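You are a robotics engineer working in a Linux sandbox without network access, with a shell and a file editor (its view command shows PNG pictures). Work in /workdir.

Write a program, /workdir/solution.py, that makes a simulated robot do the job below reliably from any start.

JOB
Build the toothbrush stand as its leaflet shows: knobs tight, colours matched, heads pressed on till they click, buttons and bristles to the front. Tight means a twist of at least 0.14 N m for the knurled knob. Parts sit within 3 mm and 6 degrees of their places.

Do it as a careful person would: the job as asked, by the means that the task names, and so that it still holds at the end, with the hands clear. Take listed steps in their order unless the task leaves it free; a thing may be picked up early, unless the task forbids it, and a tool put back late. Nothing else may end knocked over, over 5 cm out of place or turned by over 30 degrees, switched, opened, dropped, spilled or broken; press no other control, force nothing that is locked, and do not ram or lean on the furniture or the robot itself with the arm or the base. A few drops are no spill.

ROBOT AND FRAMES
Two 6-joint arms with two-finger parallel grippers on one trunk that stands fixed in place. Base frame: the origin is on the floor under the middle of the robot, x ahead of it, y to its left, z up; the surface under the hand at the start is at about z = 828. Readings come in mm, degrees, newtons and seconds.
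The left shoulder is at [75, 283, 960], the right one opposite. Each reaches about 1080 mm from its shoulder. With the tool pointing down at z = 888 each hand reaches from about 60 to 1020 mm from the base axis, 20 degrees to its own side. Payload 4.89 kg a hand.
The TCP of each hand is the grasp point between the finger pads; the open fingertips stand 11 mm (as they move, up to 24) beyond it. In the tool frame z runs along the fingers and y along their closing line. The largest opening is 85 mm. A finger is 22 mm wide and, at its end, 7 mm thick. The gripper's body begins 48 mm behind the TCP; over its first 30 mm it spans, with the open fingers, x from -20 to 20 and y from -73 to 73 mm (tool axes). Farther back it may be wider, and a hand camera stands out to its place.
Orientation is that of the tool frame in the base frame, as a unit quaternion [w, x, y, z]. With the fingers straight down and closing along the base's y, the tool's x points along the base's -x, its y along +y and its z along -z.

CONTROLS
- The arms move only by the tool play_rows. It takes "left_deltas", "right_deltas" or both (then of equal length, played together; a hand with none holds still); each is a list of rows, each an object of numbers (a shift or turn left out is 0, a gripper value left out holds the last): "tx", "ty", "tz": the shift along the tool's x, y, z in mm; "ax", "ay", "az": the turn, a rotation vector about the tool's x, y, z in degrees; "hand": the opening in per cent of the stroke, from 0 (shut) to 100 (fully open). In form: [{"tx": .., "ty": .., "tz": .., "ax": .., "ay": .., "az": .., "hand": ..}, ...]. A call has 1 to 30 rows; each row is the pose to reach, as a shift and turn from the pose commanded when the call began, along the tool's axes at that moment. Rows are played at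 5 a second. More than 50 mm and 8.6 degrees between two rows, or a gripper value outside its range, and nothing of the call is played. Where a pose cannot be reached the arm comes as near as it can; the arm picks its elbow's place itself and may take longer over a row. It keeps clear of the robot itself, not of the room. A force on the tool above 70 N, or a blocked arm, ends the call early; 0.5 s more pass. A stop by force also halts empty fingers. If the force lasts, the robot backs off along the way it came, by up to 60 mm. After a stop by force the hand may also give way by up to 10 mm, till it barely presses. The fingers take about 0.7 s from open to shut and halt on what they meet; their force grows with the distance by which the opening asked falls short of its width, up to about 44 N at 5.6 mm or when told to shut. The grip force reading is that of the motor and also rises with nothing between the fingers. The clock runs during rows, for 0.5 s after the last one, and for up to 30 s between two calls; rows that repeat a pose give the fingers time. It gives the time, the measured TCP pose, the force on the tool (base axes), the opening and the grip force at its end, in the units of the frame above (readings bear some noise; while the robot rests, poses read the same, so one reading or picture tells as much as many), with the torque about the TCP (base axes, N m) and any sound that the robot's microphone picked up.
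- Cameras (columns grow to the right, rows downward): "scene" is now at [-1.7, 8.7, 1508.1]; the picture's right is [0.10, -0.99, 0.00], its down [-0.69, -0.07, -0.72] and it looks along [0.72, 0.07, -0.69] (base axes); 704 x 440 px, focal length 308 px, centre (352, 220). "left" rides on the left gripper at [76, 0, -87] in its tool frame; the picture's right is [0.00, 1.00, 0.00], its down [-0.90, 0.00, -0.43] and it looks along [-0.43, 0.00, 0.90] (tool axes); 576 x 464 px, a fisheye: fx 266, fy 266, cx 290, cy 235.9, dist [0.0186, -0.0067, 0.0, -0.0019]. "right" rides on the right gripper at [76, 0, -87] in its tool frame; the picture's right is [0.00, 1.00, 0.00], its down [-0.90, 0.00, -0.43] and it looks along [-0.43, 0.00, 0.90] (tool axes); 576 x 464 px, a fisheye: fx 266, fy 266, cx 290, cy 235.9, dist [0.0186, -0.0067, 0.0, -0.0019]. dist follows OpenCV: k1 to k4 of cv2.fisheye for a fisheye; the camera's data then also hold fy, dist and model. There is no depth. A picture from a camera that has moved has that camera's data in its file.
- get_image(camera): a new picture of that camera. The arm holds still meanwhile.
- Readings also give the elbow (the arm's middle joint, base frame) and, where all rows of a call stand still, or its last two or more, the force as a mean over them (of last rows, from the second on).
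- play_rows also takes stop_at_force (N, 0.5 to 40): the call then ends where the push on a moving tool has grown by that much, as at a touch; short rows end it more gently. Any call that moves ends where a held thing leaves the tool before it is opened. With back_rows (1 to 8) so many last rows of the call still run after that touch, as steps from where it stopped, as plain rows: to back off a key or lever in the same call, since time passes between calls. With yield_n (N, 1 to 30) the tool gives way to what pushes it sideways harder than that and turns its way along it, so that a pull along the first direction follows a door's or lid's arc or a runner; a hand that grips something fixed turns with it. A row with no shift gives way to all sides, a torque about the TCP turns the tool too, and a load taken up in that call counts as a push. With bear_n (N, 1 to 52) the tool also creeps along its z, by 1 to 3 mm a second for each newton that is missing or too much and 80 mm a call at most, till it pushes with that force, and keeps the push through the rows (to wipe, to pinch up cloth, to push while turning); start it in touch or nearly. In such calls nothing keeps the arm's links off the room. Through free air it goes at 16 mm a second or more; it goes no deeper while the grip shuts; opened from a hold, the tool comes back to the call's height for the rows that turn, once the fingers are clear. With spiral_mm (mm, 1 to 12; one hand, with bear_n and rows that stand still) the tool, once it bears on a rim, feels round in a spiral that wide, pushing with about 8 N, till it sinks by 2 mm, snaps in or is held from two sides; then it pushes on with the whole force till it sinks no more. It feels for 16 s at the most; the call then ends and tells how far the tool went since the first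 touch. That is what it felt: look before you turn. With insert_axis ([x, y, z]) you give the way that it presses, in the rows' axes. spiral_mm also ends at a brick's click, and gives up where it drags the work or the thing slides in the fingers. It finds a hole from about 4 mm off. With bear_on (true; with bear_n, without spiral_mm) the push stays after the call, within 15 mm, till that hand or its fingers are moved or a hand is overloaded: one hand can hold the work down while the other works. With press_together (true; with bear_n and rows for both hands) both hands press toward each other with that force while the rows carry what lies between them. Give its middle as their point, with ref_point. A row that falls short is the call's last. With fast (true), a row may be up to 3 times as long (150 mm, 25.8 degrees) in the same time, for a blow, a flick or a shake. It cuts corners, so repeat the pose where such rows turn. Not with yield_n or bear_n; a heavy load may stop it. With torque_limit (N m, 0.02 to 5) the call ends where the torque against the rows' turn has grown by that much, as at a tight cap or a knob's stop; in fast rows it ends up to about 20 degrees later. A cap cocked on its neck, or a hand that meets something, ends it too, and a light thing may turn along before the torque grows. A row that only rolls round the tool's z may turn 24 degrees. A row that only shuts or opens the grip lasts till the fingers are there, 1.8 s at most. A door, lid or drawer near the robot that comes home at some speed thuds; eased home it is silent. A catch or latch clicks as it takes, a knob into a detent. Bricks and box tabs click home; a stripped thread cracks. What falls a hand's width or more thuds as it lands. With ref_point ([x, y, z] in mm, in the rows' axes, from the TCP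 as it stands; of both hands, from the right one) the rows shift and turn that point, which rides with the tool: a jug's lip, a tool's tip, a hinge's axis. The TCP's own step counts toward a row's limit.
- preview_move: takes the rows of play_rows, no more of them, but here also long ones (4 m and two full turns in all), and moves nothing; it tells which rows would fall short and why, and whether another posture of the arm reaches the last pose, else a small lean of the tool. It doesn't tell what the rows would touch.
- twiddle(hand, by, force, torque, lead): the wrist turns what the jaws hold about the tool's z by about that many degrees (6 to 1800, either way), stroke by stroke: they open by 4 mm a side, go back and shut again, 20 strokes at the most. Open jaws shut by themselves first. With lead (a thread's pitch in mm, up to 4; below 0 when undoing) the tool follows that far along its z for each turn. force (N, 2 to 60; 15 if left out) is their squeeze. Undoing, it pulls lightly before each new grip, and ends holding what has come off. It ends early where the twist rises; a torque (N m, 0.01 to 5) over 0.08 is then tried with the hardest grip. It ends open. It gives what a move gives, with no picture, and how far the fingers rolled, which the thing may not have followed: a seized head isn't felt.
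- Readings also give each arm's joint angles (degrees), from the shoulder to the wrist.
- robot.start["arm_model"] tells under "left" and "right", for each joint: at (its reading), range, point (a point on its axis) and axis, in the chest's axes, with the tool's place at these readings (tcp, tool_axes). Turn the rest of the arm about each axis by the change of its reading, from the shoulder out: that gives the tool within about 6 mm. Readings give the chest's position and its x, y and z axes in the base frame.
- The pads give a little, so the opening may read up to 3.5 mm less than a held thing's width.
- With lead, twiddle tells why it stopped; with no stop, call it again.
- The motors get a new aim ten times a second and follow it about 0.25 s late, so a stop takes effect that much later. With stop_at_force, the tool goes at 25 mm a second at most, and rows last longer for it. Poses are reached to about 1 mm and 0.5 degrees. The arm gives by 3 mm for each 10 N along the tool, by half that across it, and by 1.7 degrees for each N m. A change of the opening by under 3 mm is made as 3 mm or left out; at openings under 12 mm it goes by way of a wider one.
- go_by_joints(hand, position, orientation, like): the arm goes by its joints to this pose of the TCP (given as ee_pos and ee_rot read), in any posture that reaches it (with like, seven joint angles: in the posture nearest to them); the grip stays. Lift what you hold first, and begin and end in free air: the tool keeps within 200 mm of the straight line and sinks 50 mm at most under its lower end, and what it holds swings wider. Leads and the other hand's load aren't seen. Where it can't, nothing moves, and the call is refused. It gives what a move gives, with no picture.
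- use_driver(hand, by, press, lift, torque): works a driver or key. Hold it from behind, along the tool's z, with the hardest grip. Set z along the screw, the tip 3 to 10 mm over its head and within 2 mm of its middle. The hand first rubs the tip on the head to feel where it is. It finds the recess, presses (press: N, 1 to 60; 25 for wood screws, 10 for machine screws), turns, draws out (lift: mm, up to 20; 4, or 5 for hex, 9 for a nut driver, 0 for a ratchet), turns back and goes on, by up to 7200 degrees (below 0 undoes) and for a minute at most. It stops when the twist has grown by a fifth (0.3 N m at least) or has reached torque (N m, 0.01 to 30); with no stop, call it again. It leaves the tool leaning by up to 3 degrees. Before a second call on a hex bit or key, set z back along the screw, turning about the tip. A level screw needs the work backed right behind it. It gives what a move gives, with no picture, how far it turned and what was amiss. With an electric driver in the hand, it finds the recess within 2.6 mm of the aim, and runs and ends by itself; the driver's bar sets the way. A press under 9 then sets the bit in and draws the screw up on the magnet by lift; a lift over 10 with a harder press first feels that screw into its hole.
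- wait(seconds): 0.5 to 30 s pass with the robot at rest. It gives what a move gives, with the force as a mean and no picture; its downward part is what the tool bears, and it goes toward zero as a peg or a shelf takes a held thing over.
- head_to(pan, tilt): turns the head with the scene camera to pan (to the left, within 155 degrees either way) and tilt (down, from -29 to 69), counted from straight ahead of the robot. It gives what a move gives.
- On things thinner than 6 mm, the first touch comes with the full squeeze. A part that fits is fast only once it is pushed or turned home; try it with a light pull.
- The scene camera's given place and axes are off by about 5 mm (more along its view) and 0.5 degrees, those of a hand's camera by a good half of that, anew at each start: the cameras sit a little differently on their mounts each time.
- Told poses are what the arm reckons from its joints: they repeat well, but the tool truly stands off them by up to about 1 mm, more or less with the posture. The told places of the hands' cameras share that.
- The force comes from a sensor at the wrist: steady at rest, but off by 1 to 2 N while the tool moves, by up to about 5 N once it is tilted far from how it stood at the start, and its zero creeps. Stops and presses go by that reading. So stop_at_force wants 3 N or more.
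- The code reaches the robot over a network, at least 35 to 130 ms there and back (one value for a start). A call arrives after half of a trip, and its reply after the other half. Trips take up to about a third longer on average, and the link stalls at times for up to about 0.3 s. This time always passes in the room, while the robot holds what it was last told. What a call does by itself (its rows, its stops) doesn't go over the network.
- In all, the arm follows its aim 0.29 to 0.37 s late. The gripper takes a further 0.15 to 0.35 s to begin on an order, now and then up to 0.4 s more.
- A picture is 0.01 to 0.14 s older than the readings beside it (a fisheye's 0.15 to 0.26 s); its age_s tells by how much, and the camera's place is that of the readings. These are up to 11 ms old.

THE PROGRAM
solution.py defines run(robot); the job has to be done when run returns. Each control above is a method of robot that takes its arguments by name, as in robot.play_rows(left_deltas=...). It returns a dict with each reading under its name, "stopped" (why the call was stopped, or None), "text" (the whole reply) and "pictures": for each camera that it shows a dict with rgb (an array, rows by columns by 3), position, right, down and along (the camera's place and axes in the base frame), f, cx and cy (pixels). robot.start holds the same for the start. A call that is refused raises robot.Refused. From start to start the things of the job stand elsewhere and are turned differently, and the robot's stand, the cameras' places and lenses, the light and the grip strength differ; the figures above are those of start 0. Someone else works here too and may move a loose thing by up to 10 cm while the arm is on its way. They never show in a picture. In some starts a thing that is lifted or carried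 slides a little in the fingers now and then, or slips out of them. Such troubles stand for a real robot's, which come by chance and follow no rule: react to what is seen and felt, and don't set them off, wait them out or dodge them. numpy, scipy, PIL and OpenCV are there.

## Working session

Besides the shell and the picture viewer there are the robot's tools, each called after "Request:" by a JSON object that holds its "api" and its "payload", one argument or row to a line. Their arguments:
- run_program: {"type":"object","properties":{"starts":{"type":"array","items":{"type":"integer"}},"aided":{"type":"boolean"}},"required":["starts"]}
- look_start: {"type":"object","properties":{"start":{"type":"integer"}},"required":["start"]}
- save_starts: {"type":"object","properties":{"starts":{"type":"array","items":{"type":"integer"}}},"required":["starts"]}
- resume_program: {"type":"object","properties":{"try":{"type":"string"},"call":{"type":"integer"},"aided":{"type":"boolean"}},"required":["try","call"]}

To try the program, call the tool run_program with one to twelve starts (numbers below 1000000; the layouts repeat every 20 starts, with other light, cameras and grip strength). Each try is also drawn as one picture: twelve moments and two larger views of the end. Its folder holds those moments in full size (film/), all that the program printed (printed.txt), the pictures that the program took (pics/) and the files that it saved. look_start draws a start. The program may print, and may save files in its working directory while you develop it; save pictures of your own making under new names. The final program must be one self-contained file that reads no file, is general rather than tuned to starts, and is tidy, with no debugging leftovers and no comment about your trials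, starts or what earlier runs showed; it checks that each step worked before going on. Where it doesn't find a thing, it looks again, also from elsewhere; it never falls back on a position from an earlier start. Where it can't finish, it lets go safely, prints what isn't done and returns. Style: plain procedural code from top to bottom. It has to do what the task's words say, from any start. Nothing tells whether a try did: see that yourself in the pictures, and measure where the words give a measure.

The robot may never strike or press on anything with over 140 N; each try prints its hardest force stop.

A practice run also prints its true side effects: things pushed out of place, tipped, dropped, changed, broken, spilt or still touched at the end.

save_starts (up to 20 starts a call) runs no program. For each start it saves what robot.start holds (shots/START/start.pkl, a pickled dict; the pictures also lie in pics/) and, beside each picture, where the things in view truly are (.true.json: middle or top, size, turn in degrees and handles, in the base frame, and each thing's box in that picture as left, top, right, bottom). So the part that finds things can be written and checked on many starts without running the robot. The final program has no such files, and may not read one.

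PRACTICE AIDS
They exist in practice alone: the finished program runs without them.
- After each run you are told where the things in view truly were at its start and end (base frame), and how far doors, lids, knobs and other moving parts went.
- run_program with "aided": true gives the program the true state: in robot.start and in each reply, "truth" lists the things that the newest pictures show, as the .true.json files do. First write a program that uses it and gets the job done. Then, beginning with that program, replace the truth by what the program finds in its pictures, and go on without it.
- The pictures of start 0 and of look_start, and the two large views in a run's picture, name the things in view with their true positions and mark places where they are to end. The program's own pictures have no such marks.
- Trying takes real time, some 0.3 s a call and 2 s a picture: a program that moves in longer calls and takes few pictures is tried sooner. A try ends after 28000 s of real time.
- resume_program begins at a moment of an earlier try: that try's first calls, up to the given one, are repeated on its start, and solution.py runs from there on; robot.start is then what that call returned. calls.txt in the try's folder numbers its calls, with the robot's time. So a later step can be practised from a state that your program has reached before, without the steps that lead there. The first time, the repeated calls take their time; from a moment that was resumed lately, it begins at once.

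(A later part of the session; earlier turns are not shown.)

```bash
cd /workdir; grep -l BUG runs/043_*/out.txt; for d in runs/043_*; do echo "$d $(grep -c 'INSTALL.*handle' $d/out.txt) handle installs; labels None: $(grep -c 'label None' $d/out.txt); $(grep PRINT $d/out.txt | cut -c1-70 | tr '\n' '|')"; done; sed -n '/INSTALL knob/,/INSTALL blue h\|INSTALL orange h/p' runs/043_start237/out.txt | cut -c1-170 | head -90
```

```text
runs/043_start232 4 handle installs; labels None: 0;  754.2 PRINT The stand is built.|
runs/043_start233 4 handle installs; labels None: 0;  976.0 PRINT The stand is built.|
runs/043_start234 4 handle installs; labels None: 0;  753.1 PRINT The stand is built.|
runs/043_start235 4 handle installs; labels None: 0;  759.9 PRINT The stand is built.|
runs/043_start236 4 handle installs; labels None: 0;  772.8 PRINT The stand is built.|
runs/043_start237 10 handle installs; labels None: 6;  246.9 PRINT Mishap: the knob does not go into its place| 884.4 PRINT The stand is built.|
runs/043_start238 8 handle installs; labels None: 4;  926.7 PRINT The stand is built.|
runs/043_start239 4 handle installs; labels None: 0;  189.8 PRINT Mishap: the knob is not where it was| 821.2 PRINT Mishap: the left hand was stopped: stopped in row 23 (lef| 960.5 PRINT The stand is built.|
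runs/043_start240 4 handle installs; labels None: 0;  345.4 PRINT Mishap: the knob is not where it was| 856.7 PRINT The stand is built.|
runs/043_start241 4 handle installs; labels None: 0;  743.7 PRINT Mishap: the left hand was stopped: stopped in row 6 (left| 901.2 PRINT The stand is built.|
runs/043_start242 4 handle installs; labels None: 0;  796.1 PRINT The stand is built.|
runs/043_start243 4 handle installs; labels None: 0;  169.9 PRINT Mishap: the knob is not where it was| 820.1 PRINT The stand is built.|
 169.4 INSTALL knob 106.0 cpu 12
 169.4  plan ('left', [674.0, 404.0, 859.0, 45.0, 0.0], 30, [613.0, 73.0, 919.0], 0)
 174.1  find knob True [674.0, 404.8, 831.5] err [0.0, 0.8, -0.5] yaw 160.0 lean 0.0/0 1.00(20) v34
 174.1  find beaker True [593.4, 311.5, 831.5] err [-0.6, 0.5, 0.0] yaw 42.0 lean 0.0/0 0.90(52) v34
 178.4  took True [674.3, 404.0, 859.0, 45.2, 0.2] F=[0.4, 0.4, 0.0] op=22.1
 188.8  stand True [676.6, -11.3, 850.0] 127.4 0.74(134)
 188.8  grip [-0.5, 0.6, 27.8] err [0.5, 1.0, -1.1] yaw 160.0 lean 0.1/0 1.00(20) v35
 190.1  poise miss [0.1, -0.3, -0.1] [612.0, 72.4, 955.4, 29.7, 0.1] F=[0.0, 0.2, 0.5] op=22.1
 191.4  down 4 N left 6.8 [612.8, 72.6, 950.1, 29.7, 0.1] F=[-0.2, -0.4, -0.3] op=22.1
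 192.5  stand True [675.9, -11.4, 850.0] 127.67 0.72(129)
 192.5  grip [-0.5, 0.6, 27.8] err [-0.1, 1.5, -1.3] yaw 161.5 lean 0.1/0 1.00(19) v36
 193.8  poise miss [0.5, 0.1, -0.1] [610.5, 71.6, 955.4, 30.1, -0.1] F=[0.1, 0.0, -0.9] op=22.1
 195.1  down 4 N left 7.0 [611.3, 71.7, 950.3, 30.1, -0.1] F=[0.6, 0.3, -0.8] op=22.1
 197.2  poise miss [-0.2, 0.5, -0.0] [609.8, 70.6, 955.4, 30.2, 0.1] F=[-0.1, 0.5, -0.2] op=22.1
 198.5  down 4 N left 8.6 [609.9, 70.6, 952.0, 30.2, 0.1] F=[0.0, -0.2, 0.1] op=22.1
 201.7  poise miss [-0.6, -0.1, -0.4] [613.0, 72.8, 955.8, 29.7, 0.3] F=[0.0, -0.2, -0.3] op=22.1
 203.0  down 4 N left 6.8 [612.8, 72.7, 950.2, 29.7, 0.1] F=[-0.5, 0.6, 0.1] op=22.1
 205.2  poise miss [0.3, -0.3, -0.7] [610.7, 73.6, 956.0, 30.2, -0.1] F=[0.2, 0.2, -0.5] op=22.1
 206.5  down 4 N left 7.9 [611.4, 73.1, 951.2, 30.2, -0.1] F=[0.2, 0.7, 0.3] op=21.4
 211.9  poise miss [0.5, -0.3, 0.4] [610.5, 70.6, 955.0, 30.3, 0.1] F=[0.2, 0.6, -0.2] op=21.4
 213.1  down 4 N left 8.5 [610.5, 70.5, 951.9, 30.3, 0.1] F=[0.1, 0.1, 0.1] op=21.4
 215.2  poise miss [0.0, 0.5, -0.6] [612.4, 70.6, 956.0, 29.7, 0.3] F=[-0.7, 0.3, -0.7] op=21.4
 216.5  down 4 N left 8.4 [612.6, 70.5, 951.8, 29.7, 0.3] F=[-0.3, 0.0, 0.2] op=21.4
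 218.6  poise miss [-0.3, -0.0, -0.4] [610.0, 72.7, 955.8, 30.3, 0.3] F=[-0.3, -0.2, -0.5] op=21.4
 220.0  down 4 N left 6.7 [610.8, 72.8, 950.1, 30.3, 0.1] F=[-0.5, 0.1, 0.1] op=21.4
 222.1  poise miss [-0.1, -0.1, 0.3] [609.6, 69.4, 955.1, 30.3, 0.3] F=[0.0, 0.6, -0.9] op=21.4
 223.3  down 4 N left 8.4 [609.5, 69.1, 951.8, 30.3, 0.3] F=[-0.4, 0.3, 0.2] op=21.4
 225.5  poise miss [0.2, -0.1, -0.5] [612.3, 74.6, 955.9, 30.1, 0.1] F=[0.1, -0.5, -0.5] op=21.4
 226.7  down 4 N left 8.0 [612.7, 74.5, 951.4, 30.3, 0.1] F=[-0.2, -0.4, 0.9] op=21.4
 228.9  poise miss [0.1, -0.0, 0.5] [609.4, 74.5, 954.9, 30.3, 0.1] F=[-0.3, 0.0, -1.0] op=21.4
 230.2  down 4 N left 6.9 [609.7, 74.2, 950.3, 30.3, 0.1] F=[0.2, -0.3, -0.4] op=21.4
 234.5  poise miss [0.6, -0.1, -0.0] [612.2, 69.5, 955.4, 29.7, 0.7] F=[-0.1, 0.7, -0.4] op=21.4
 235.7  down 4 N left 8.1 [612.2, 68.6, 951.5, 29.7, 0.7] F=[-0.5, 0.3, 0.7] op=21.4
 239.0  poise miss [-0.2, 0.4, 0.4] [614.2, 71.5, 955.0, 30.1, 0.1] F=[-0.2, 0.1, -0.5] op=21.4
 240.2  down 4 N left 8.2 [614.3, 71.5, 951.6, 30.1, 0.1] F=[0.2, -0.2, 0.9] op=21.4
 244.5  poise miss [-0.4, 0.3, -0.3] [608.4, 71.6, 955.7, 30.2, 0.1] F=[0.0, 0.2, -0.5] op=21.4
 245.8  down 4 N left 7.2 [609.4, 72.0, 950.6, 30.1, 0.1] F=[0.1, 0.3, -0.1] op=21.4
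 246.9 PRINT Mishap: the knob does not go into its place
 246.9 RECOVER [609.1, 72.0, 957.0, 30.2, 0.1] F=[-0.1, 0.4, -0.3] op=21.4
 257.3  down 4 N left 13.0 [586.2, -75.6, 854.4, 30.2, 0.1] F=[0.1, 0.1, 0.4] op=21.4
 262.3  stand True [674.9, -10.4, 850.0] 128.0 0.83(156) 0.82(155)
 262.3  plan ('left', [586.0, -75.0, 855.0, -0.0, 0.0], 0, [610.0, 73.0, 919.0], 0)
 264.9  find knob True [585.9, -74.9, 827.5] err [-0.1, 1.1, -0.5] yaw 165.0 lean 0.0/0 1.00(19) 0.00(0) 0.00(0) v38
 269.2  took True [586.2, -74.5, 854.9, -0.2, 0.3] F=[-0.2, 0.2, 0.6] op=21.4
 275.7  stand True [674.9, -10.7, 850.0] 128.02 0.72(73)
 275.7  grip [-0.0, 0.7, 26.1] err [0.1, 0.7, 0.7] yaw 165.4 lean 0.5/1 1.00(17) v39
 276.9  poise miss [-0.4, -0.1, 0.5] [610.0, 72.3, 953.1, -0.2, -0.1] F=[0.2, 0.0, -0.1] op=21.4
 278.3  down 4 N left 3.9 [610.0, 72.9, 945.5, -0.2, -0.1] F=[1.2, 0.9, -0.1] op=21.4
 288.0   roll 312 [610.2, 72.8, 946.0, -176.8, 0.1] F=[2.5, 0.1, 0.0] op=21.4 [-0.07, -0.13, 0.03] 17.5
 300.6   roll 312 [610.2, 72.8, 944.7, -175.9, -0.1] F=[-0.5, -0.1, -0.8] op=21.4 [-0.03, -0.08, 0.02] 44.6
 313.0   roll 312 [609.4, 72.8, 944.1, -176.2, 0.1] F=[-0.3, -0.2, -2.5] op=21.4 [0.05, -0.03, -0.01] 17.5
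 325.7   roll 312 [609.8, 72.7, 942.3, -175.6, 0.1] F=[2.3, -0.8, -2.1] op=21.4 [-0.02, -0.12, 0.01] 16.6
 337.9   roll 312 [609.7, 72.6, 942.5, -176.2, -0.2] F=[0.2, 0.2, -2.7] op=21.4 [-0.04, -0.04, -0.01] 17.0
 349.8   roll 312 [609.7, 72.5, 942.1, -176.3, 0.0] F=[-0.2, 0.1, 0.0] op=21.4 [0.0, -0.03, 0.03] 17.3
 381.7     > twiddle ['fingers rolled: 277.0', 'strokes: 4', 'stopped: the twist at the wrist rose to the torque asked for']
 381.7     twiddled [609.7, 73.2, 941.7, -80.8, -0.1] F=[0.1, -0.3, -0.1] op=32.3 [0.04, 0.0, 0.01]
 383.0 INSTALL knob -106.0 cpu 17
 383.0  plan ('left', [600.0, 413.0, 859.0, -15.0, 0.0], -15, [740.0, -94.0, 919.0], 0)
 386.9  find knob True [600.3, 412.9, 831.5] err [0.3, 0.9, -0.5] yaw 67.0 lean 0.0/0 1.00(19) v40
 386.9  find beaker True [594.6, 310.2, 831.5] err [0.6, -0.8, 0.0] yaw 42.0 lean 0.0/0 0.77(51) v40
 391.2  took True [600.2, 413.1, 858.6, -14.9, 0.0] F=[0.4, -0.2, 0.7] op=21.4
 404.5  stand True [675.3, -10.2, 850.0] 128.17 0.87(141)
 404.5  grip [-0.4, 0.8, 24.9] err [-0.5, 1.1, 0.9] yaw 65.9 lean 0.3/3 1.00(18) v41
 405.7  poise miss [-0.0, -0.0, 0.4] [740.3, -94.3, 952.0, -15.1, 0.2] F=[0.1, -0.2, -0.3] op=21.4
 407.1  down 4 N left 4.5 [740.3, -93.9, 944.9, -15.1, 0.2] F=[-1.0, 0.1, -1.9] op=21.4
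 417.1   roll 312 [740.8, -94.0, 946.7, -184.1, -0.1] F=[1.1, -3.6, 0.0] op=21.4 [0.06, 0.01, 0.04] 16.1
 429.3   roll 312 [740.9, -94.0, 944.4, -183.4, 0.1] F=[0.1, -0.6, -2.7] op=21.4 [0.1, 0.03, -0.03] 17.0
 441.4   roll 312 [740.6, -94.0, 943.5, -184.0, -0.3] F=[-1.8, -3.0, -0.1] op=21.4 [0.13, -0.05, 0.03] 16.5
 453.2   roll 312 [740.5, -94.2, 943.7, -184.0, -0.1] F=[1.2, -3.8, 0.6] op=21.4 [0.05, -0.08, 0.03] 18.0
 465.4   roll 312 [740.9, -93.9, 942.2, -183.6, 0.1] F=[-0.3, -0.1, -2.9] op=21.4 [0.0, 0.02, -0.01] 17.5
 478.0   roll 312 [740.9, -94.0, 942.3, -183.8, -0.1] F=[1.4, -3.5, 0.0] op=21.4 [0.05, 0.04, 0.03] 17.9
 519.1     > twiddle ['fingers rolled: 361.0', 'strokes: 5', 'stopped: the twist at the wrist rose to the torque asked for']
 519.1     twiddled [741.2, -94.0, 940.7, -37.9, 0.4] F=[-0.4, -0.2, -0.4] op=33.3 [0.04, -0.04, 0.03]
 520.4 INSTALL orange handle 67.5 cpu 19
```

```bash
cd /workdir; for s in 237 238; do echo == $s; sed -n '/INSTALL.*handle/,$p' runs/043_start$s/out.txt | grep -E "INSTALL|label|plan" | awk '/label/{printf " %s(%s)",$3,$9; next} /INSTALL/{printf "\n%s %s %s:",$1,$3,$4; next} /plan/{printf " P"}'; echo; done; for s in 239 241; do echo == $s; grep -B4 -A28 "held thing left" runs/043_start$s/out.txt | grep -v "^--" | cut -c1-165 | head -40; done
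```

```text
== 237

520.4 orange handle: P 0.7(0.9)
557.9 green handle: P -1.6(1.8)
596.1 pink handle: P -2.0(0.4)
631.1 blue handle: P 1.4(1.8) 1.4(1.8) -0.3(2.1) -1.4(2.0) 1.4(1.8)
671.2 orange head: P None(-128.0)
711.8 blue handle: 1.2(1.5) -0.9(1.5) -1.5(1.9) None(-128.0)
713.8 orange handle: 1.4(1.7)
717.3 green head: P None(-128.0)
758.3 blue handle: 0.9(1.6) -0.3(2.4) -1.5(2.2) None(-128.0)
761.4 orange handle: 0.9(1.6)
764.9 pink head: P None(-128.0)
803.0 blue handle: 0.8(1.1) -0.1(2.2) -1.3(2.0) None(-128.0)
805.4 orange handle: 1.3(1.6)
808.7 blue head: P
840.3 beaker 159.0: P 1.1(1.1) -1.3(0.7) -2.0(1.0) 0.2(0.2)
== 238

474.6 orange handle: P 0.5(-0.0)
518.0 green handle: P -0.7(-1.1)
559.7 pink handle: P -3.1(-3.6)
600.8 blue handle: P -0.8(-1.3) 0.3(-0.1) 0.6(0.2) 0.0(-0.4) 1.4(1.0)
641.4 orange head: P None(-100.0)
679.2 blue handle: -0.2(-0.6) 1.1(0.8) 0.6(0.3) 1.9(1.6)
681.5 green head: P -0.0(0.0) 1.6(1.6) -0.1(-0.1) None(-100.0)
725.8 orange handle: 1.2(1.2)
728.0 pink head: P None(-100.0)
775.8 blue handle: -0.0(-0.4) 0.7(0.3) 0.1(-0.3) 1.7(1.3)
778.1 blue head: P P P
839.4 beaker 159.0: P None(-100.0)
917.0 blue handle: 0.2(-0.2) 0.9(0.5) 0.3(-0.1) 2.8(2.4)
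== 239
 799.4 INSTALL beaker 159.0 cpu 33
 799.4  plan ('left', [714.0, 375.0, 905.0, 30.0, 0.0], 75, [760.0, -38.0, 851.0], 0)
 807.4  find beaker True [714.4, 374.9, 832.3] err [0.4, -1.1, 0.8] yaw 179.0 lean 0.0/0 0.89(81) v80
 812.5  took True [714.6, 374.6, 905.6, 29.9, 0.0] F=[-0.9, -0.5, 1.1] op=56.1
 821.2     > play_rows ['stopped in row 23 (left hand): the held thing left the tool; the commanded pose is now the measured one']
 821.2   ! travel the left hand was stopped: stopped in row 23 (left hand): the held thing left the tool; the commanded pose is now the measured one 
 821.2 PRINT Mishap: the left hand was stopped: stopped in row 23 (left hand): the held thing left the tool; the commanded pose is now the measured one
 821.2 RECOVER [655.9, 58.2, 951.6, 64.7, -0.0] F=[-1.1, 0.1, 1.1] op=0.0
 837.7  find beaker False 0.0   v83
 837.7  lying beaker True [648.7, 236.9, 856.2] [0.06, -1.0, 0.03] err [0.4, -1.5, 1.4] yaw 179.6 lean 88.3/90 0.73(205) 0.66(183) v83
 859.1  find beaker False [648.7, 236.9, 856.2] err [0.4, -1.5, 1.4] yaw 179.6 lean 88.3/90  v88
 859.1  lying beaker True [654.7, 152.8, 856.4] [-0.07, 1.0, 0.01] err [0.5, -0.8, 0.7] yaw 0.3 lean 89.5/90 0.62(287) 0.71(330) 0.71(330) 0.62(288) v88
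 859.1  examined True err [0.5, -0.8, 0.7] yaw 0.3 lean 89.5/90 [-0.07, 1.0, 0.01]
 859.1  plan ('left', [649.0, 233.0, 863.0, 94.0, 45.0], 30, [637.0, 0.0, 828.0], 0)
 877.4  took True [648.4, 233.8, 863.7, 94.6, 45.2] F=[-1.7, 1.2, 2.5] op=56.1
 887.4  down 4 N left 14.6 [631.4, -3.0, 910.2, 29.9, -44.4] F=[-2.0, -0.1, 2.4] op=56.1
 900.6  find beaker True [638.3, 0.6, 828.3] err [-0.1, -1.5, 0.8] yaw 79.8 lean 0.5/0 0.73(201) 0.73(202) v91
 921.7  find beaker True [638.2, 0.1, 828.3] err [-0.2, -1.9, 0.8] yaw 79.8 lean 0.5/0 0.69(312) 0.68(311) v96
 921.7  examined True err [-0.2, -1.9, 0.8] yaw 79.8 lean 0.5/0 [-0.01, 0.0, 1.0]
 921.7  plan ('left', [638.0, 0.0, 901.0, 30.0, 0.0], 75, [760.0, -38.0, 851.0], 0)
 934.1  took True [637.7, 0.2, 901.6, 29.8, -0.1] F=[-1.0, 0.0, 1.1] op=56.1
 941.2  stand False [757.2, 120.7, 850.8] -88.97 0.07(6)
 941.2  grip [-0.6, -0.1, 72.8] err [-0.1, -1.3, 1.2] yaw 84.1 lean 0.3/0 0.97(38) 0.97(39) 0.93(37) 0.16(7) 0.23(10) 0.97(39) v97
 944.7  poise miss [0.4, -0.5, 0.4] [759.7, -37.9, 931.3, 75.0, 0.3] F=[-1.1, 0.0, 0.4] op=55.5
 946.2  down 4 N left 3.2 [759.4, -38.0, 923.9, 75.0, 0.3] F=[-1.3, 0.3, 1.2] op=55.5
 954.0  stand True [756.8, 120.2, 850.8] -89.0 0.37(70) 0.37(70)
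 954.0  inspect beaker True True [0.3, 1.6, 0.0] err [-0.2, -0.7, 1.3] yaw -169.0 lean 0.7/0 z -0.3 0.64(117) v99
 956.7  label 0.3 err [0.6, -1.2, 0.8] yaw 0.3 lean 0.0/0 v100
 956.7  label -2.2 err [0.4, -1.2, 0.8] yaw -0.2 lean 0.0/0 v100
 956.7  label -2.3 err [0.2, -1.3, 0.8] yaw -0.3 lean 0.0/0 v100
 956.7  label 1.3 err [-0.0, -1.2, 0.8] yaw 1.3 lean 0.0/0 v100
 960.5 PRINT The stand is built.
 960.5 END
== 241
 724.5 INSTALL beaker 159.0 cpu 30
 724.5  plan ('left', [685.0, 266.0, 905.0, 30.0, 0.0], 60, [683.0, -98.0, 850.0], 0)
 732.2  find beaker True [685.1, 266.1, 832.0] err [1.1, 1.1, 0.5] yaw -145.0 lean 0.0/0 0.99(89) v71
 737.9  took True [685.1, 266.7, 905.4, 30.1, -0.4] F=[0.3, -0.2, 0.4] op=54.8
 743.7     > play_rows ['stopped in row 6 (left hand): the held thing left the tool; the commanded pose is now the measured one']
 743.7   ! travel the left hand was stopped: stopped in row 6 (left hand): the held thing left the tool; the commanded pose is now the measured one 
 743.7 PRINT Mishap: the left hand was stopped: stopped in row 6 (left hand): the held thing left the tool; the commanded pose is now the measured one
 743.7 RECOVER [620.2, 251.9, 956.2, 31.2, -0.3] F=[0.0, -0.1, 0.6] op=0.0
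 759.1  find beaker False 0.0   v74
 759.1  lying beaker False 0.0   0.20(55) 0.20(53) 0.16(45) 0.18(51) v74
 770.3  find beaker False 0.0   v77
 770.3  lying beaker False 0.0   0.20(50) 0.20(52) v77
 781.5  find beaker False 0.0   v80
 781.5  lying beaker True [783.0, 384.8, 859.7] [-0.96, 0.27, 0.0] err [0.1, 0.3, -0.2] yaw -179.7 lean 89.8/90 0.55(143) 0.80(195) v80
 802.6  find beaker False [783.0, 384.8, 859.7] err [0.1, 0.3, -0.2] yaw -179.7 lean 89.8/90  v85
 802.6  lying beaker True [783.1, 384.3, 859.7] [-0.96, 0.27, 0.01] err [0.1, -0.3, 0.3] yaw -179.6 lean 89.2/90 0.66(306) 0.60(277) 0.66(306) 0.60(276) v85
 802.6  examined True err [0.1, -0.3, 0.3] yaw -179.6 lean 90.8/90 [0.96, -0.27, -0.01]
 802.6  plan ('left', [752.0, 393.0, 867.0, -16.0, 25.0], -15, [714.0, 359.0, 832.0], 0)
 815.2  took True [751.5, 392.8, 868.8, -15.6, 24.6] F=[-0.1, -0.8, 4.5] op=56.1
 823.3  down 4 N left 15.9 [705.7, 361.1, 886.0, -15.3, -66.3] F=[-0.5, -1.3, 0.1] op=56.1
 837.3  find beaker True [715.3, 358.7, 832.0] err [0.1, -0.3, 0.5] yaw 154.5 lean 0.2/0 0.96(264) 0.97(265) 0.97(265) v88
 858.2  find beaker True [715.4, 358.9, 832.0] err [0.3, -0.1, 0.5] yaw 154.5 lean 0.1/0 0.83(378) 0.83(378) v93
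 858.2  examined True err [0.3, -0.1, 0.5] yaw 154.5 lean 0.1/0 [-0.0, -0.0, 1.0]
 858.2  plan ('left', [715.0, 359.0, 905.0, 30.0, 0.0], 60, [683.0, -98.0, 850.0], 0)
 869.7  took True [714.9, 358.4, 905.6, 29.8, -0.1] F=[-0.4, 0.0, 2.7] op=55.4
 884.6  stand False [705.9, 59.0, 850.5] -98.44 0.16(9)
 884.6  grip [-1.0, -0.2, 73.4] err [1.2, 0.8, 0.4] yaw 154.8 lean 0.1/0 0.93(38) 0.93(38) 0.95(39) 0.19(8) 0.14(6) 0.93(38) v94
 885.8  poise miss [0.5, 0.0, 0.1] [681.3, -99.0, 931.7, 60.1, 0.1] F=[0.1, 0.1, 0.3] op=55.4
 887.3  down 4 N left 3.2 [681.8, -98.0, 924.0, 60.1, -0.2] F=[0.5, 0.6, -0.4] op=55.4
 894.5  stand True [705.4, 59.3, 850.5] -98.61 0.44(83) 0.44(83)
 894.5  inspect beaker True True [1.1, 1.5, 0.0] err [0.5, 1.0, 1.0] yaw 130.4 lean 1.0/0 z 0.2 0.58(106) v96
 897.3  label 0.8 err [-0.5, 1.0, 0.5] yaw 1.2 lean 0.0/0 v97
 897.3  label 0.8 err [0.8, 0.5, 0.5] yaw 0.2 lean 0.0/0 v97
 897.3  label -0.5 err [0.1, 1.2, 0.5] yaw -0.1 lean 0.0/0 v97
 897.3  label 0.7 err [-0.7, 0.6, 0.5] yaw 1.1 lean 0.0/0 v97
```

```bash
cd /workdir; cat src/b_arm.py src/d_see.py
```

```text
# ---------------------------------------------------------------- arm and room model

def arm_azimuth(hand, wrist):
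    """The way the arm points when its wrist is at that place."""
    out = wrist - state["shoulder"][hand]
    return bearing(out) + SIDE[hand] * np.degrees(np.arcsin(ARM_OFFSET / max(np.hypot(out[0], out[1]), ARM_OFFSET + 1)))


def arm_shape(hand, pose):
    """Returns the reach to spare (below 0: out of reach) and balls that cover the arm."""
    axes, shoulder = tool_axes(pose), state["shoulder"][hand]
    wrist = pose[:3] - TOOL * axes[:, 2]
    azimuth = arm_azimuth(hand, wrist)
    normal = heading(azimuth + 90)
    link = np.cross(axes[:, 2], normal)
    link /= np.linalg.norm(link)
    knuckle = wrist - WRIST * link
    forearm_end = knuckle + SIDE[hand] * ARM_OFFSET * normal
    span = forearm_end - shoulder
    length = np.linalg.norm(span)
    roll = np.degrees(np.arctan2(link @ axes[:, 1], -link @ axes[:, 0]))
    roll = abs(pose[3] - azimuth + wrap(-roll - pose[3] + azimuth))
    spare = min(UPPER_ARM + FOREARM - 6 - length, length - 250, 5 * (170 - roll))
    foot = min((length ** 2 + UPPER_ARM ** 2 - FOREARM ** 2) / (2 * length), UPPER_ARM)
    elbow = shoulder + (span * foot + np.cross(span, normal) * np.sqrt(UPPER_ARM ** 2 - foot ** 2)) / length
    centres = [wrist, knuckle, (knuckle + forearm_end) / 2]
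    centres += [forearm_end + (elbow - forearm_end) * k for k in (0, 0.15, 0.3, 0.45)]
    return spare, np.c_[centres, np.full(len(centres), 52.0)]


def fingertip(opening):
    """How far the fingertips stand beyond the TCP."""
    return np.sqrt(57.15 ** 2 - (opening / 2 - 5.4) ** 2) - 32.6


def gripper_shape(opening):
    """Balls (x, y, z, radius) that cover the gripper, in the tool frame."""
    opening = round(opening)
    if opening not in state["shapes"]:
        half, tip = opening / 2, fingertip(opening)
        knee = np.array([57 + 0.11 * opening, -64 - 0.28 * opening])
        rods = [  # from (y, z), to (y, z), radius, half width
            ((half + 3.5, tip - 3.5), (half + 3.5, tip - 36), 3.5, 8),
            ((half + 9, tip - 9), (half + 9, tip - 36), 4, 6),
            ((half + 9, tip - 43), (half + 27, tip - 51), 6.5, 9),
            ((half + 27, tip - 51), knee, 6.5, 9),
            ((half + 8, tip - 46), (14, -80), 6, 14),
            (knee, (30, -84), 6.5, 3),
            ((6, -59), (32, -84), 10, 11),
        ]
        balls = []
        for start, end, radius, width in rods:
            count = int(np.hypot(*np.subtract(end, start)) / radius) + 2
            for y, z in np.linspace(start, end, count):
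                balls += [(x, s * y, z, radius) for x in (-width, 0, width) for s in (-1, 1)]
        balls += [(x, y, -110, 12) for x in (-27, 0, 27) for y in (-20, 20)]
        balls += [(0, 0, z, 41) for z in (-125, -150, -175, -200)]
        balls += [(-46, y, z, 13) for y in (-9, 9) for z in (-92, -105, -118)]
        balls += [(78, 0, -100, 21), (55, 0, -114, 11)]
        state["shapes"][opening] = np.array(balls, float)
    return state["shapes"][opening]


def block(centre, half, yaw=0.0, corner=0.0, axes=None):
    """An obstacle: a box whose upright edges may be rounded."""
    axes = yaw_axes(yaw) if axes is None else axes
    return np.r_[centre, axes.ravel(), half, corner]


def post(foot, radius, height, axes=np.eye(3)):
    return block(foot + axes[:, 2] * height / 2, (radius, radius, height / 2), corner=radius, axes=axes)


def distances(points, blocks):
    """Signed distance of each point (columns) from each block (rows)."""
    local = np.abs((points[None] - blocks[:, None, :3]) @ blocks[:, 3:12].reshape(-1, 3, 3))
    corner = blocks[:, None, 15]
    beyond = local - blocks[:, None, 12:15]
    flat = beyond[..., :2] + corner[..., None]
    side = np.linalg.norm(np.maximum(flat, 0), axis=2) + np.minimum(flat.max(2), 0) - corner
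    top = beyond[..., 2]
    return np.hypot(np.maximum(side, 0), np.maximum(top, 0)) + np.minimum(np.maximum(side, top), 0)


def clearance(hand, pose, balls, blocks):
    """Returns the reach to spare and the least gap (30 at most) between arm, gripper or load and the blocks."""
    spare, arm = arm_shape(hand, pose)
    centres = pose[:3] + balls[:, :3] @ tool_axes(pose).T
    gap = min(30.0, (distances(arm[:, :3], blocks) - arm[:, 3]).min())
    near = blocks[distances(centres[::7], blocks).min(1) < 130]
    if len(near):
        gap = min(gap, (distances(centres, near) - balls[:, 3]).min())
    return spare, gap

# ---------------------------------------------------------------- pictures

def make_view(picture):
    axes = np.stack([picture["right"], picture["down"], picture["along"]], 1)
    rgb = picture["rgb"].astype(np.float32) / 255
    view = {"rgb": rgb, "told": (np.array(picture["position"], float), axes),
            "focal": np.array([picture["f"], picture.get("fy", picture["f"])]),
            "centre": np.array([picture["cx"], picture["cy"]]),
            "dist": picture["dist"] if picture.get("model") == "fisheye" else None,
            "free": np.ones(rgb.shape[:2], np.float32)}
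    return mounted(view, np.zeros(6))


def mounted(view, error):
    """The view with its camera shifted and turned on its mount by the given error."""
    place, axes = view["told"]
    return dict(view, place=place + axes @ error[:3],
                axes=axes @ Rotation.from_rotvec(error[3:], degrees=True).as_matrix())


def project(view, points):
    local = (np.asarray(points) - view["place"]) @ view["axes"]
    if view["dist"] is None:
        scale = 1 / np.maximum(local[..., 2], 1e-3)
    else:
        radius = np.hypot(local[..., 0], local[..., 1]) + 1e-9
        angle = np.minimum(np.arctan2(radius, local[..., 2]), 1.6)
        scale = angle * np.polyval(np.r_[view["dist"][::-1], 1], angle ** 2) / radius
    return view["centre"] + view["focal"] * local[..., :2] * scale[..., None]


def sample(view, points, layer="rgb"):
    """What the picture, or its layer of a named colour, shows at a grid (rows by columns by 3) of points."""
    if layer not in view:
        view[layer] = shade(view["rgb"], layer).astype(np.float32)
    pixels = project(view, points).astype(np.float32)
    mode = cv2.INTER_CUBIC if layer == "rgb" else cv2.INTER_LINEAR
    return cv2.remap(view[layer], pixels[..., 0], pixels[..., 1], mode)


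def cover(view, centres, radii):
    """Marks the pixels that the given balls hide."""
    ranges = np.linalg.norm(centres - view["place"], axis=1)
    for pixel, radius, distance in zip(project(view, centres), radii, ranges):
        if distance > 1.5 * radius:
            size = view["focal"][0] * np.arcsin(radius / distance)
            cv2.circle(view["free"], (int(pixel[0]), int(pixel[1])), int(size + 1), 0.0, -1)


def hand_view(hand, picture):
    view = mounted(make_view(picture), state["mount"][hand])
    view["tool"] = place, axes = measured(hand)
    rows, columns = np.indices(view["free"].shape)
    view["free"][np.hypot(columns - view["centre"][0], rows - view["centre"][1]) > 1.06 * view["focal"][0]] = 0
    balls = gripper_shape(opening_of(hand))
    balls = balls[balls[:, 0] < 40]
    cover(view, place + balls[:, :3] @ axes.T, balls[:, 3])
    return view


def look(camera):
    picture = state["robot"].get_image(camera=camera)["pictures"][camera]
    return make_view(picture) if camera == "scene" else hand_view(camera, picture)


def level_grid(centre, half_x, half_y, cell):
    """Points of a level plane; rows run along x and columns along y."""
    x, y = np.meshgrid(np.arange(-half_x, half_x + cell / 2, cell),
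                       np.arange(-half_y, half_y + cell / 2, cell), indexing="ij")
    return np.stack([x, y, 0 * x], -1) + centre


def shade(rgb, name):
    """From 0 to 1: how well the pixels fit a named colour."""
    hue, saturation, value = np.moveaxis(cv2.cvtColor(np.clip(rgb, 1e-3, 1).astype(np.float32), cv2.COLOR_RGB2HSV), -1, 0)
    if name == "black":
        return np.clip((0.24 - value) / 0.08, 0, 1)
    if name == "grey":
        return np.clip((0.32 - saturation) / 0.1, 0, 1) * np.clip((value - 0.15) / 0.06, 0, 1)
    if name == "white":
        return np.clip((0.30 - saturation) / 0.1, 0, 1) * np.clip((value - 0.40) / 0.15, 0, 1)
    middle, tolerance, least, drift = HUES[name]
    glare = np.clip((value - 0.9) / 0.08, 0, 1)
    middle, tolerance = middle + glare * drift / 2, tolerance + glare * abs(drift) / 2
    least = least - glare * (0.03 + 0.26 * least)  # glare also bleaches colours
    if name == "orange":  # wood in the shade comes close to it
        least = least + 0.3 * np.maximum(0.7 - value, 0)
    return (np.clip((tolerance - np.abs(wrap(hue - middle))) / 4 + 0.5, 0, 1)
            * np.clip((saturation - least) / 0.1 + 0.5, 0, 1) * np.clip((value - 0.06) / 0.05, 0, 1))


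def smooth(layer, sigma):
    return cv2.GaussianBlur(layer.astype(np.float32), (0, 0), sigma)


def match(grid, probes, yaws):
    """Finds a pattern on a level grid. A probe is (layer, along, across); returns place, yaw, mean."""
    cell = grid[1, 0, 0] - grid[0, 0, 0]
    pad = int(max(np.hypot(along, across) for _, along, across in probes) / cell) + 2
    padded = {id(layer): np.pad(layer, pad) for layer, _, _ in probes}
    rows, columns = grid.shape[:2]
    best = (None, 0.0, -np.inf)
    for yaw in yaws:
        total = np.zeros((rows, columns), np.float32)
        for layer, along, across in probes:
            i, j = np.round((along * heading(yaw) + across * heading(yaw + 90))[:2] / cell).astype(int) + pad
            total += padded[id(layer)][i:i + rows, j:j + columns]
        if total.max() / len(probes) > best[2]:
            best = (grid.reshape(-1, 3)[total.argmax()].copy(), float(yaw), total.max() / len(probes))
    return best


# ---------------------------------------------------------------- fitting outlines
# An outline is a list of strands: (points, tangents, outward, colour inside, colour outside or None).
# Inside, "dark" stands for anything darker than what lies outside, and None for anything unlike it.

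EDGE_BLEED = 0.5  # by how much a coloured shape may look swollen or shrunk


def circle(centre, radius, count, axes=np.eye(3)):
    """Points, tangents and outward directions of a circle about the third of the axes."""
    angles = np.arange(count) * 2 * np.pi / count
    outward = np.outer(np.cos(angles), axes[:, 0]) + np.outer(np.sin(angles), axes[:, 1])
    return centre + radius * outward, np.cross(axes[:, 2], outward), outward


def find_edges(view, strand, reach):
    """Looks across a strand for its edge in the picture.

    Returns the directions searched, how far off the edge lies, where it was found and where
    the strand is in sight at all.
    """
    points, tangents, outward, inside, outside = strand
    normals = unit(np.cross(tangents, points - view["place"]))
    normals *= np.sign((normals * outward).sum(1, keepdims=True) + 1e-9)
    step = np.linalg.norm(points - view["place"], axis=1).mean() / view["focal"][0] / 4
    half = int(reach / step) + 1
    steps = np.arange(-half - 14, half + 15) * step
    grid = points[:, None] + normals[:, None] * steps[None, :, None]
    rgb = cv2.blur(sample(view, grid), (3, 1))
    tried, rows = np.arange(14, 2 * half + 15), np.arange(len(points))[:, None]
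    step_over = rgb[:, tried + 5] - rgb[:, tried - 5]
    if inside in ("dark", None):
        contrast = step_over.mean(2) if inside else np.linalg.norm(step_over, axis=2)
        merit = np.ones_like(contrast)
    else:
        within = cv2.blur(shade(rgb, inside).astype(np.float32), (9, 1))
        beyond = 1 - within if outside is None else cv2.blur(shade(rgb, outside).astype(np.float32), (9, 1))
        contrast = np.linalg.norm(step_over, axis=2)
        merit = within[:, tried - 7] * beyond[:, tried + 7]
    best = ((merit * np.minimum(contrast, 0.3)) * (1 - 0.3 * np.abs(steps[tried]) / reach)).argmax(1)[:, None]
    near = best + 14 + np.arange(-9, 10)
    light = np.maximum(rgb, 0) ** 1.6  # the lens blurs light, not pixel values
    change = light[rows, best + 24] - light[rows, best + 4]
    slope = ((light[rows, near + 1] - light[rows, near - 1]) * change).sum(2)
    weight = np.maximum(slope - 0.4 * slope.max(1, keepdims=True), 0) + 1e-9
    in_sight = sample(view, points[None], "free")[0] > 0.5
    found = in_sight & (merit[rows, best][:, 0] > 0.3) & (contrast[rows, best][:, 0] > 0.04)
    return normals, (weight * steps[near]).sum(1) / weight.sum(1), found, in_sight


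def fit_outline(views, outline, at, axes, play, reaches, frame=np.eye(3)):
    """Shifts and turns a thing till outline(view, at, axes) lies on the edges in the views.

    play tells how far it may well shift along, and turn about, the axes of the frame.
    Returns its place, its axes, the share of the outline in sight that fits, and how many points do.
    """
    firmness = 1 / np.maximum(np.r_[play[:3], np.radians(play[3:]), EDGE_BLEED], 1e-4) ** 2
    total = np.zeros(7)
    for reach in reaches:
        rows, misses, pixel, sighted = [], [], [], 0
        for view in views:
            for strand in outline(view, at, axes):
                if len(strand[0]):
                    normals, offsets, found, in_sight = find_edges(view, strand, reach)
                    bleeds = np.full(len(found), strand[3] not in ("dark", None))
                    rows.append(np.c_[normals @ frame, np.cross(strand[0] - at, normals) @ frame, bleeds][found])
                    misses.append(offsets[found])
                    pixel.append(np.linalg.norm(strand[0][found] - view["place"], axis=1) / view["focal"][0])
                    sighted += in_sight.sum()
        if sum(map(len, misses)) < 6:
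            return at, axes, 0.0, 0
        rows, misses, pixel = np.concatenate(rows), np.concatenate(misses), np.concatenate(pixel)
        move = np.zeros(7)
        for scale in (1.0, 0.5, 0.3, 0.2, 0.2):
            weight = 1 / (1 + ((misses - rows @ move) / np.maximum(scale * reach, 0.4 * pixel)) ** 2) / pixel ** 2
            move = np.linalg.solve(rows.T @ (weight[:, None] * rows) + np.diag(firmness),
                                   rows.T @ (weight * misses) - firmness * total)
        total[:6] += move[:6]
        at, axes = at + frame @ move[:3], Rotation.from_rotvec(frame @ move[3:6]).as_matrix() @ axes
    fitting = int((np.abs(misses - rows @ move) < 0.25 + 0.7 * pixel).sum())
    return at, axes, fitting / sighted, fitting


def plate_outline(view, at, axes):
    """The plate's edges: of each wall the upper or the lower one, whichever borders on the background."""
    sides = [((along, side * 24.0, 0), (1, 0, 0), (0, side, 0)) for along in range(-112, 113, 7) for side in (-1, 1)]
    sides += [((side * 120.0, across, 0), (0, 1, 0), (side, 0, 0)) for across in range(-18, 19, 3) for side in (-1, 1)]
    for along in DISCS:
        rim, tangents, outward = circle(np.array([along, 0, 0]), PLATE_HOLE, 24)
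        sides += list(zip(rim, tangents, -outward))
    points, tangents, outward = np.moveaxis(np.array(sides, float), 1, 0) @ axes.T
    hidden = ((view["place"] - at - points) * outward).sum(1) < 0
    return [(at + points[which] + height * axes[:, 2], tangents[which], outward[which], colour, None)
            for which, height, colour in ((hidden, SIZE["plate"][1], "bamboo"), (~hidden, 0, "warm"))]


def disc_outline(centre, colour):
    """On the grey base, any warm shade will do for orange."""
    return circle(centre, DISC_RADIUS, 48) + (colour.replace("orange", "warm"), "grey")


def stand_outline(view, at, axes):
    """The discs on the base, or the plate once it hides them."""
    if parts_of("plate", placed=True):
        return plate_outline(view, at + SIZE["spacer"][1] * axes[:, 2], axes)
    return [disc_outline(at + along * axes[:, 0], colour) for along, colour in zip(DISCS, state["base"]["colours"])]


def limbs(view, at, axes, profile, lowest):
    """The two edges along which a turned shape bends out of sight."""
    profile, axis, sight = np.array(profile, float), axes[:, 2], view["place"] - at
    heights = np.linspace(lowest + 2, profile[-1, 0] - 2, 20)
    radii = np.interp(heights, *profile.T)
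    slopes = np.interp(heights + 0.5, *profile.T) - np.interp(heights - 0.5, *profile.T)
    aside = sight - (sight @ axis) * axis
    cosine = (radii - slopes * (heights - sight @ axis)) / (np.linalg.norm(aside) + 1e-6)
    shown = np.tile(np.abs(cosine) < 1, 2)
    heights, radii, slopes, cosine = (np.tile(row, 2)[shown, None] for row in (heights, radii, slopes, cosine))
    sides = np.repeat([-1, 1], 20)[shown, None]
    outward = cosine * unit(aside) + sides * np.sqrt(1 - cosine ** 2) * np.cross(axis, unit(aside))
    return at + heights * axis + radii * outward, axis + slopes * outward, outward


def arc(view, at, axes, height, radius, near, way=0):
    """The near or the far part of a circle round a turned shape; outward is along its axis if way is given."""
    points, tangents, outward = circle(at + height * axes[:, 2], radius, 36, axes)
    keep = (((view["place"] - points) * outward).sum(1) > 0) == near
    return points[keep], tangents[keep], (0 * outward + way * axes[:, 2] if way else outward)[keep]


def outline_of(part):
    """The function that gives a part's outline as seen in a view."""
    kind, colour = part["kind"], part.get("colour", "teal")
    radius, height = SIZE[kind]

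    def outline(view, at, axes):
        seen = view, at, axes
        if kind == "spacer":
            top = at + height * axes[:, 2]
            return [circle(top, 7.8, 32, axes) + (None, None), circle(top, 4.0, 16, axes) + ("dark", None)]
        if kind == "knob" and part.get("lost"):  # its top is a mirror, and may look like anything
            return [circle(at + height * axes[:, 2], 9.0, 36, axes) + (None, None)]
        if kind == "knob":
            return [arc(*seen, height, 9.0, False) + ("grey", None)]
        whole = kind != "handle" or part.get("held") or not upright(part)
        strands = [limbs(*seen, PROFILE[kind], 10 * (kind == "handle") if whole else 66) + (colour, None)]
        if kind == "beaker":  # from close by, its glossy sides only mirror what is around
            strands = [] if part.get("held") else strands
            strands += [arc(*seen, height, 25.3, True) + ("dark", None), arc(*seen, height, radius, False) + (colour, None),
                        arc(*seen, 0, radius, True, -1) + (None, None)]
        if kind == "head":
            strands.append(arc(*seen, 1.8, 5.8, True, -1) + (colour, None))
        if kind == "handle":
            strands.append(arc(*seen, 129.2, 9.6, True, 1) + (colour, "grey"))
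            strands.append(arc(*seen, 130.6, 9.2, False) + ("grey", None))
            if whole:  # both edges of the light ring above its foot
                strands.append(arc(*seen, 10.4, radius, True, -1) + ("dark", None))
                strands.append(arc(*seen, 5.5, 13.6, True, 1) + ("dark", None))
        return strands

    return plate_outline if kind == "plate" else outline


def brush_outline(view, at, axes):
    """The round brush at the top of a head, which points to the head's front."""
    seen = view, at + axes @ BRUSH_AT, axes[:, [0, 2, 1]] * (1, 1, -1)
    radius, length = BRUSH_SIZE
    return [limbs(*seen, ((0, radius), (length, radius)), 0) + (None, None),
            arc(*seen, length, radius, (view["place"] - at) @ axes[:, 1] > 0, 1) + (None, None)]


def label_outline(view, at, axes):
    """A handle's button, and the long edges of the light label round it."""
    strands = [circle(at + axes @ BUTTON_AT, BUTTON_RADIUS, 14, axes[:, [2, 0, 1]]) + ("dark", None)]
    heights = np.arange(72, 101, 2)
    for side in (-1, 1):
        way = axes @ heading(side * LABEL_HALF_ANGLE - 90)
        if unit((view["place"] - at) * (1, 1, 0)) @ way > 0.5:
            along, outward = (np.tile(row, (len(heights), 1)) for row in (axes[:, 2], side * np.cross(way, axes[:, 2])))
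            strands.append((at + 13.3 * way + heights[:, None] * along, along, outward, "dark", None))
    return strands


# ---------------------------------------------------------------- finding the base

def spot_base(view):
    """Looks for four coloured discs in a row on grey; returns the base or None."""
    grid = level_grid((720, 20, state["table"] + BASE_THICK), 330, 480, 3.0)
    rgb, free = sample(view, grid), sample(view, grid, "free")
    colours = {name: smooth(shade(rgb, name) * free, 2) for name in COLOURS}
    coloured, grey = np.max(list(colours.values()), 0), smooth(shade(rgb, "grey") * free, 1)
    known = state.get("base", {}).get("colours")
    probes = [(colours[known[number]] if known else coloured, along + dx, dy)
              for number, along in enumerate(DISCS) for dx, dy in ((-8, 0), (8, 0), (0, -8), (0, 8))]
    probes += [(grey, along, across) for along in (-100, -45, 0, 45, 100, 140, 180) for across in (-30, 30)]
    at, yaw, score = match(grid, probes, range(0, 360, 2))
    base = {"at": at, "yaw": wrap(yaw)}
    spots = [np.round((at + along * heading(yaw) - grid[0, 0])[:2] / 3).astype(int) for along in DISCS]
    spots = np.clip(spots, 0, np.array(grey.shape) - 1)
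    base["colours"] = known or [max(COLOURS, key=lambda name: colours[name][i, j]) for i, j in spots]
    return base if score > 0.6 and len(set(base["colours"])) == 4 else None


def fit_mount(hand, views):
    """Finds how the camera sits on its mount, and where the base is, from views of the discs."""
    base, error = dict(state["base"]), state["mount"][hand]
    for reaches in ((8, 4, 2), (3, 1.5)):
        seen = []
        for view in views:
            view = mounted(view, error)
            for along, colour in zip(DISCS, base["colours"]):
                centre, _, _, count = fit_outline(
                    [view], lambda view, at, axes: [disc_outline(at, colour)],
                    base["at"] + along * heading(base["yaw"]), np.eye(3), (20, 20, 10, 0, 0, 0), reaches)
                if count > 32:
                    seen.append((view, along, project(view, centre)))
        if len(seen) < 2.5 * len(views):
            return False

        def misses(q):
            pixels = [project(mounted(view, q[4:]), q[:3] + along * heading(q[3])) - pixel
                      for view, along, pixel in seen]
            return np.r_[np.ravel(pixels), q[4:7] * 0.1, q[7:] * 1.0]

        fit = least_squares(misses, np.r_[base["at"], base["yaw"], error], loss="soft_l1", f_scale=0.3)
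        base["at"], base["yaw"], error = fit.x[:3], fit.x[3], fit.x[4:]
    if np.percentile(np.abs(fit.fun), 90) > 0.7:
        return False
    state["mount"][hand] = error
    state.update(base=base, table=base["at"][2] - BASE_THICK)
    return True
```

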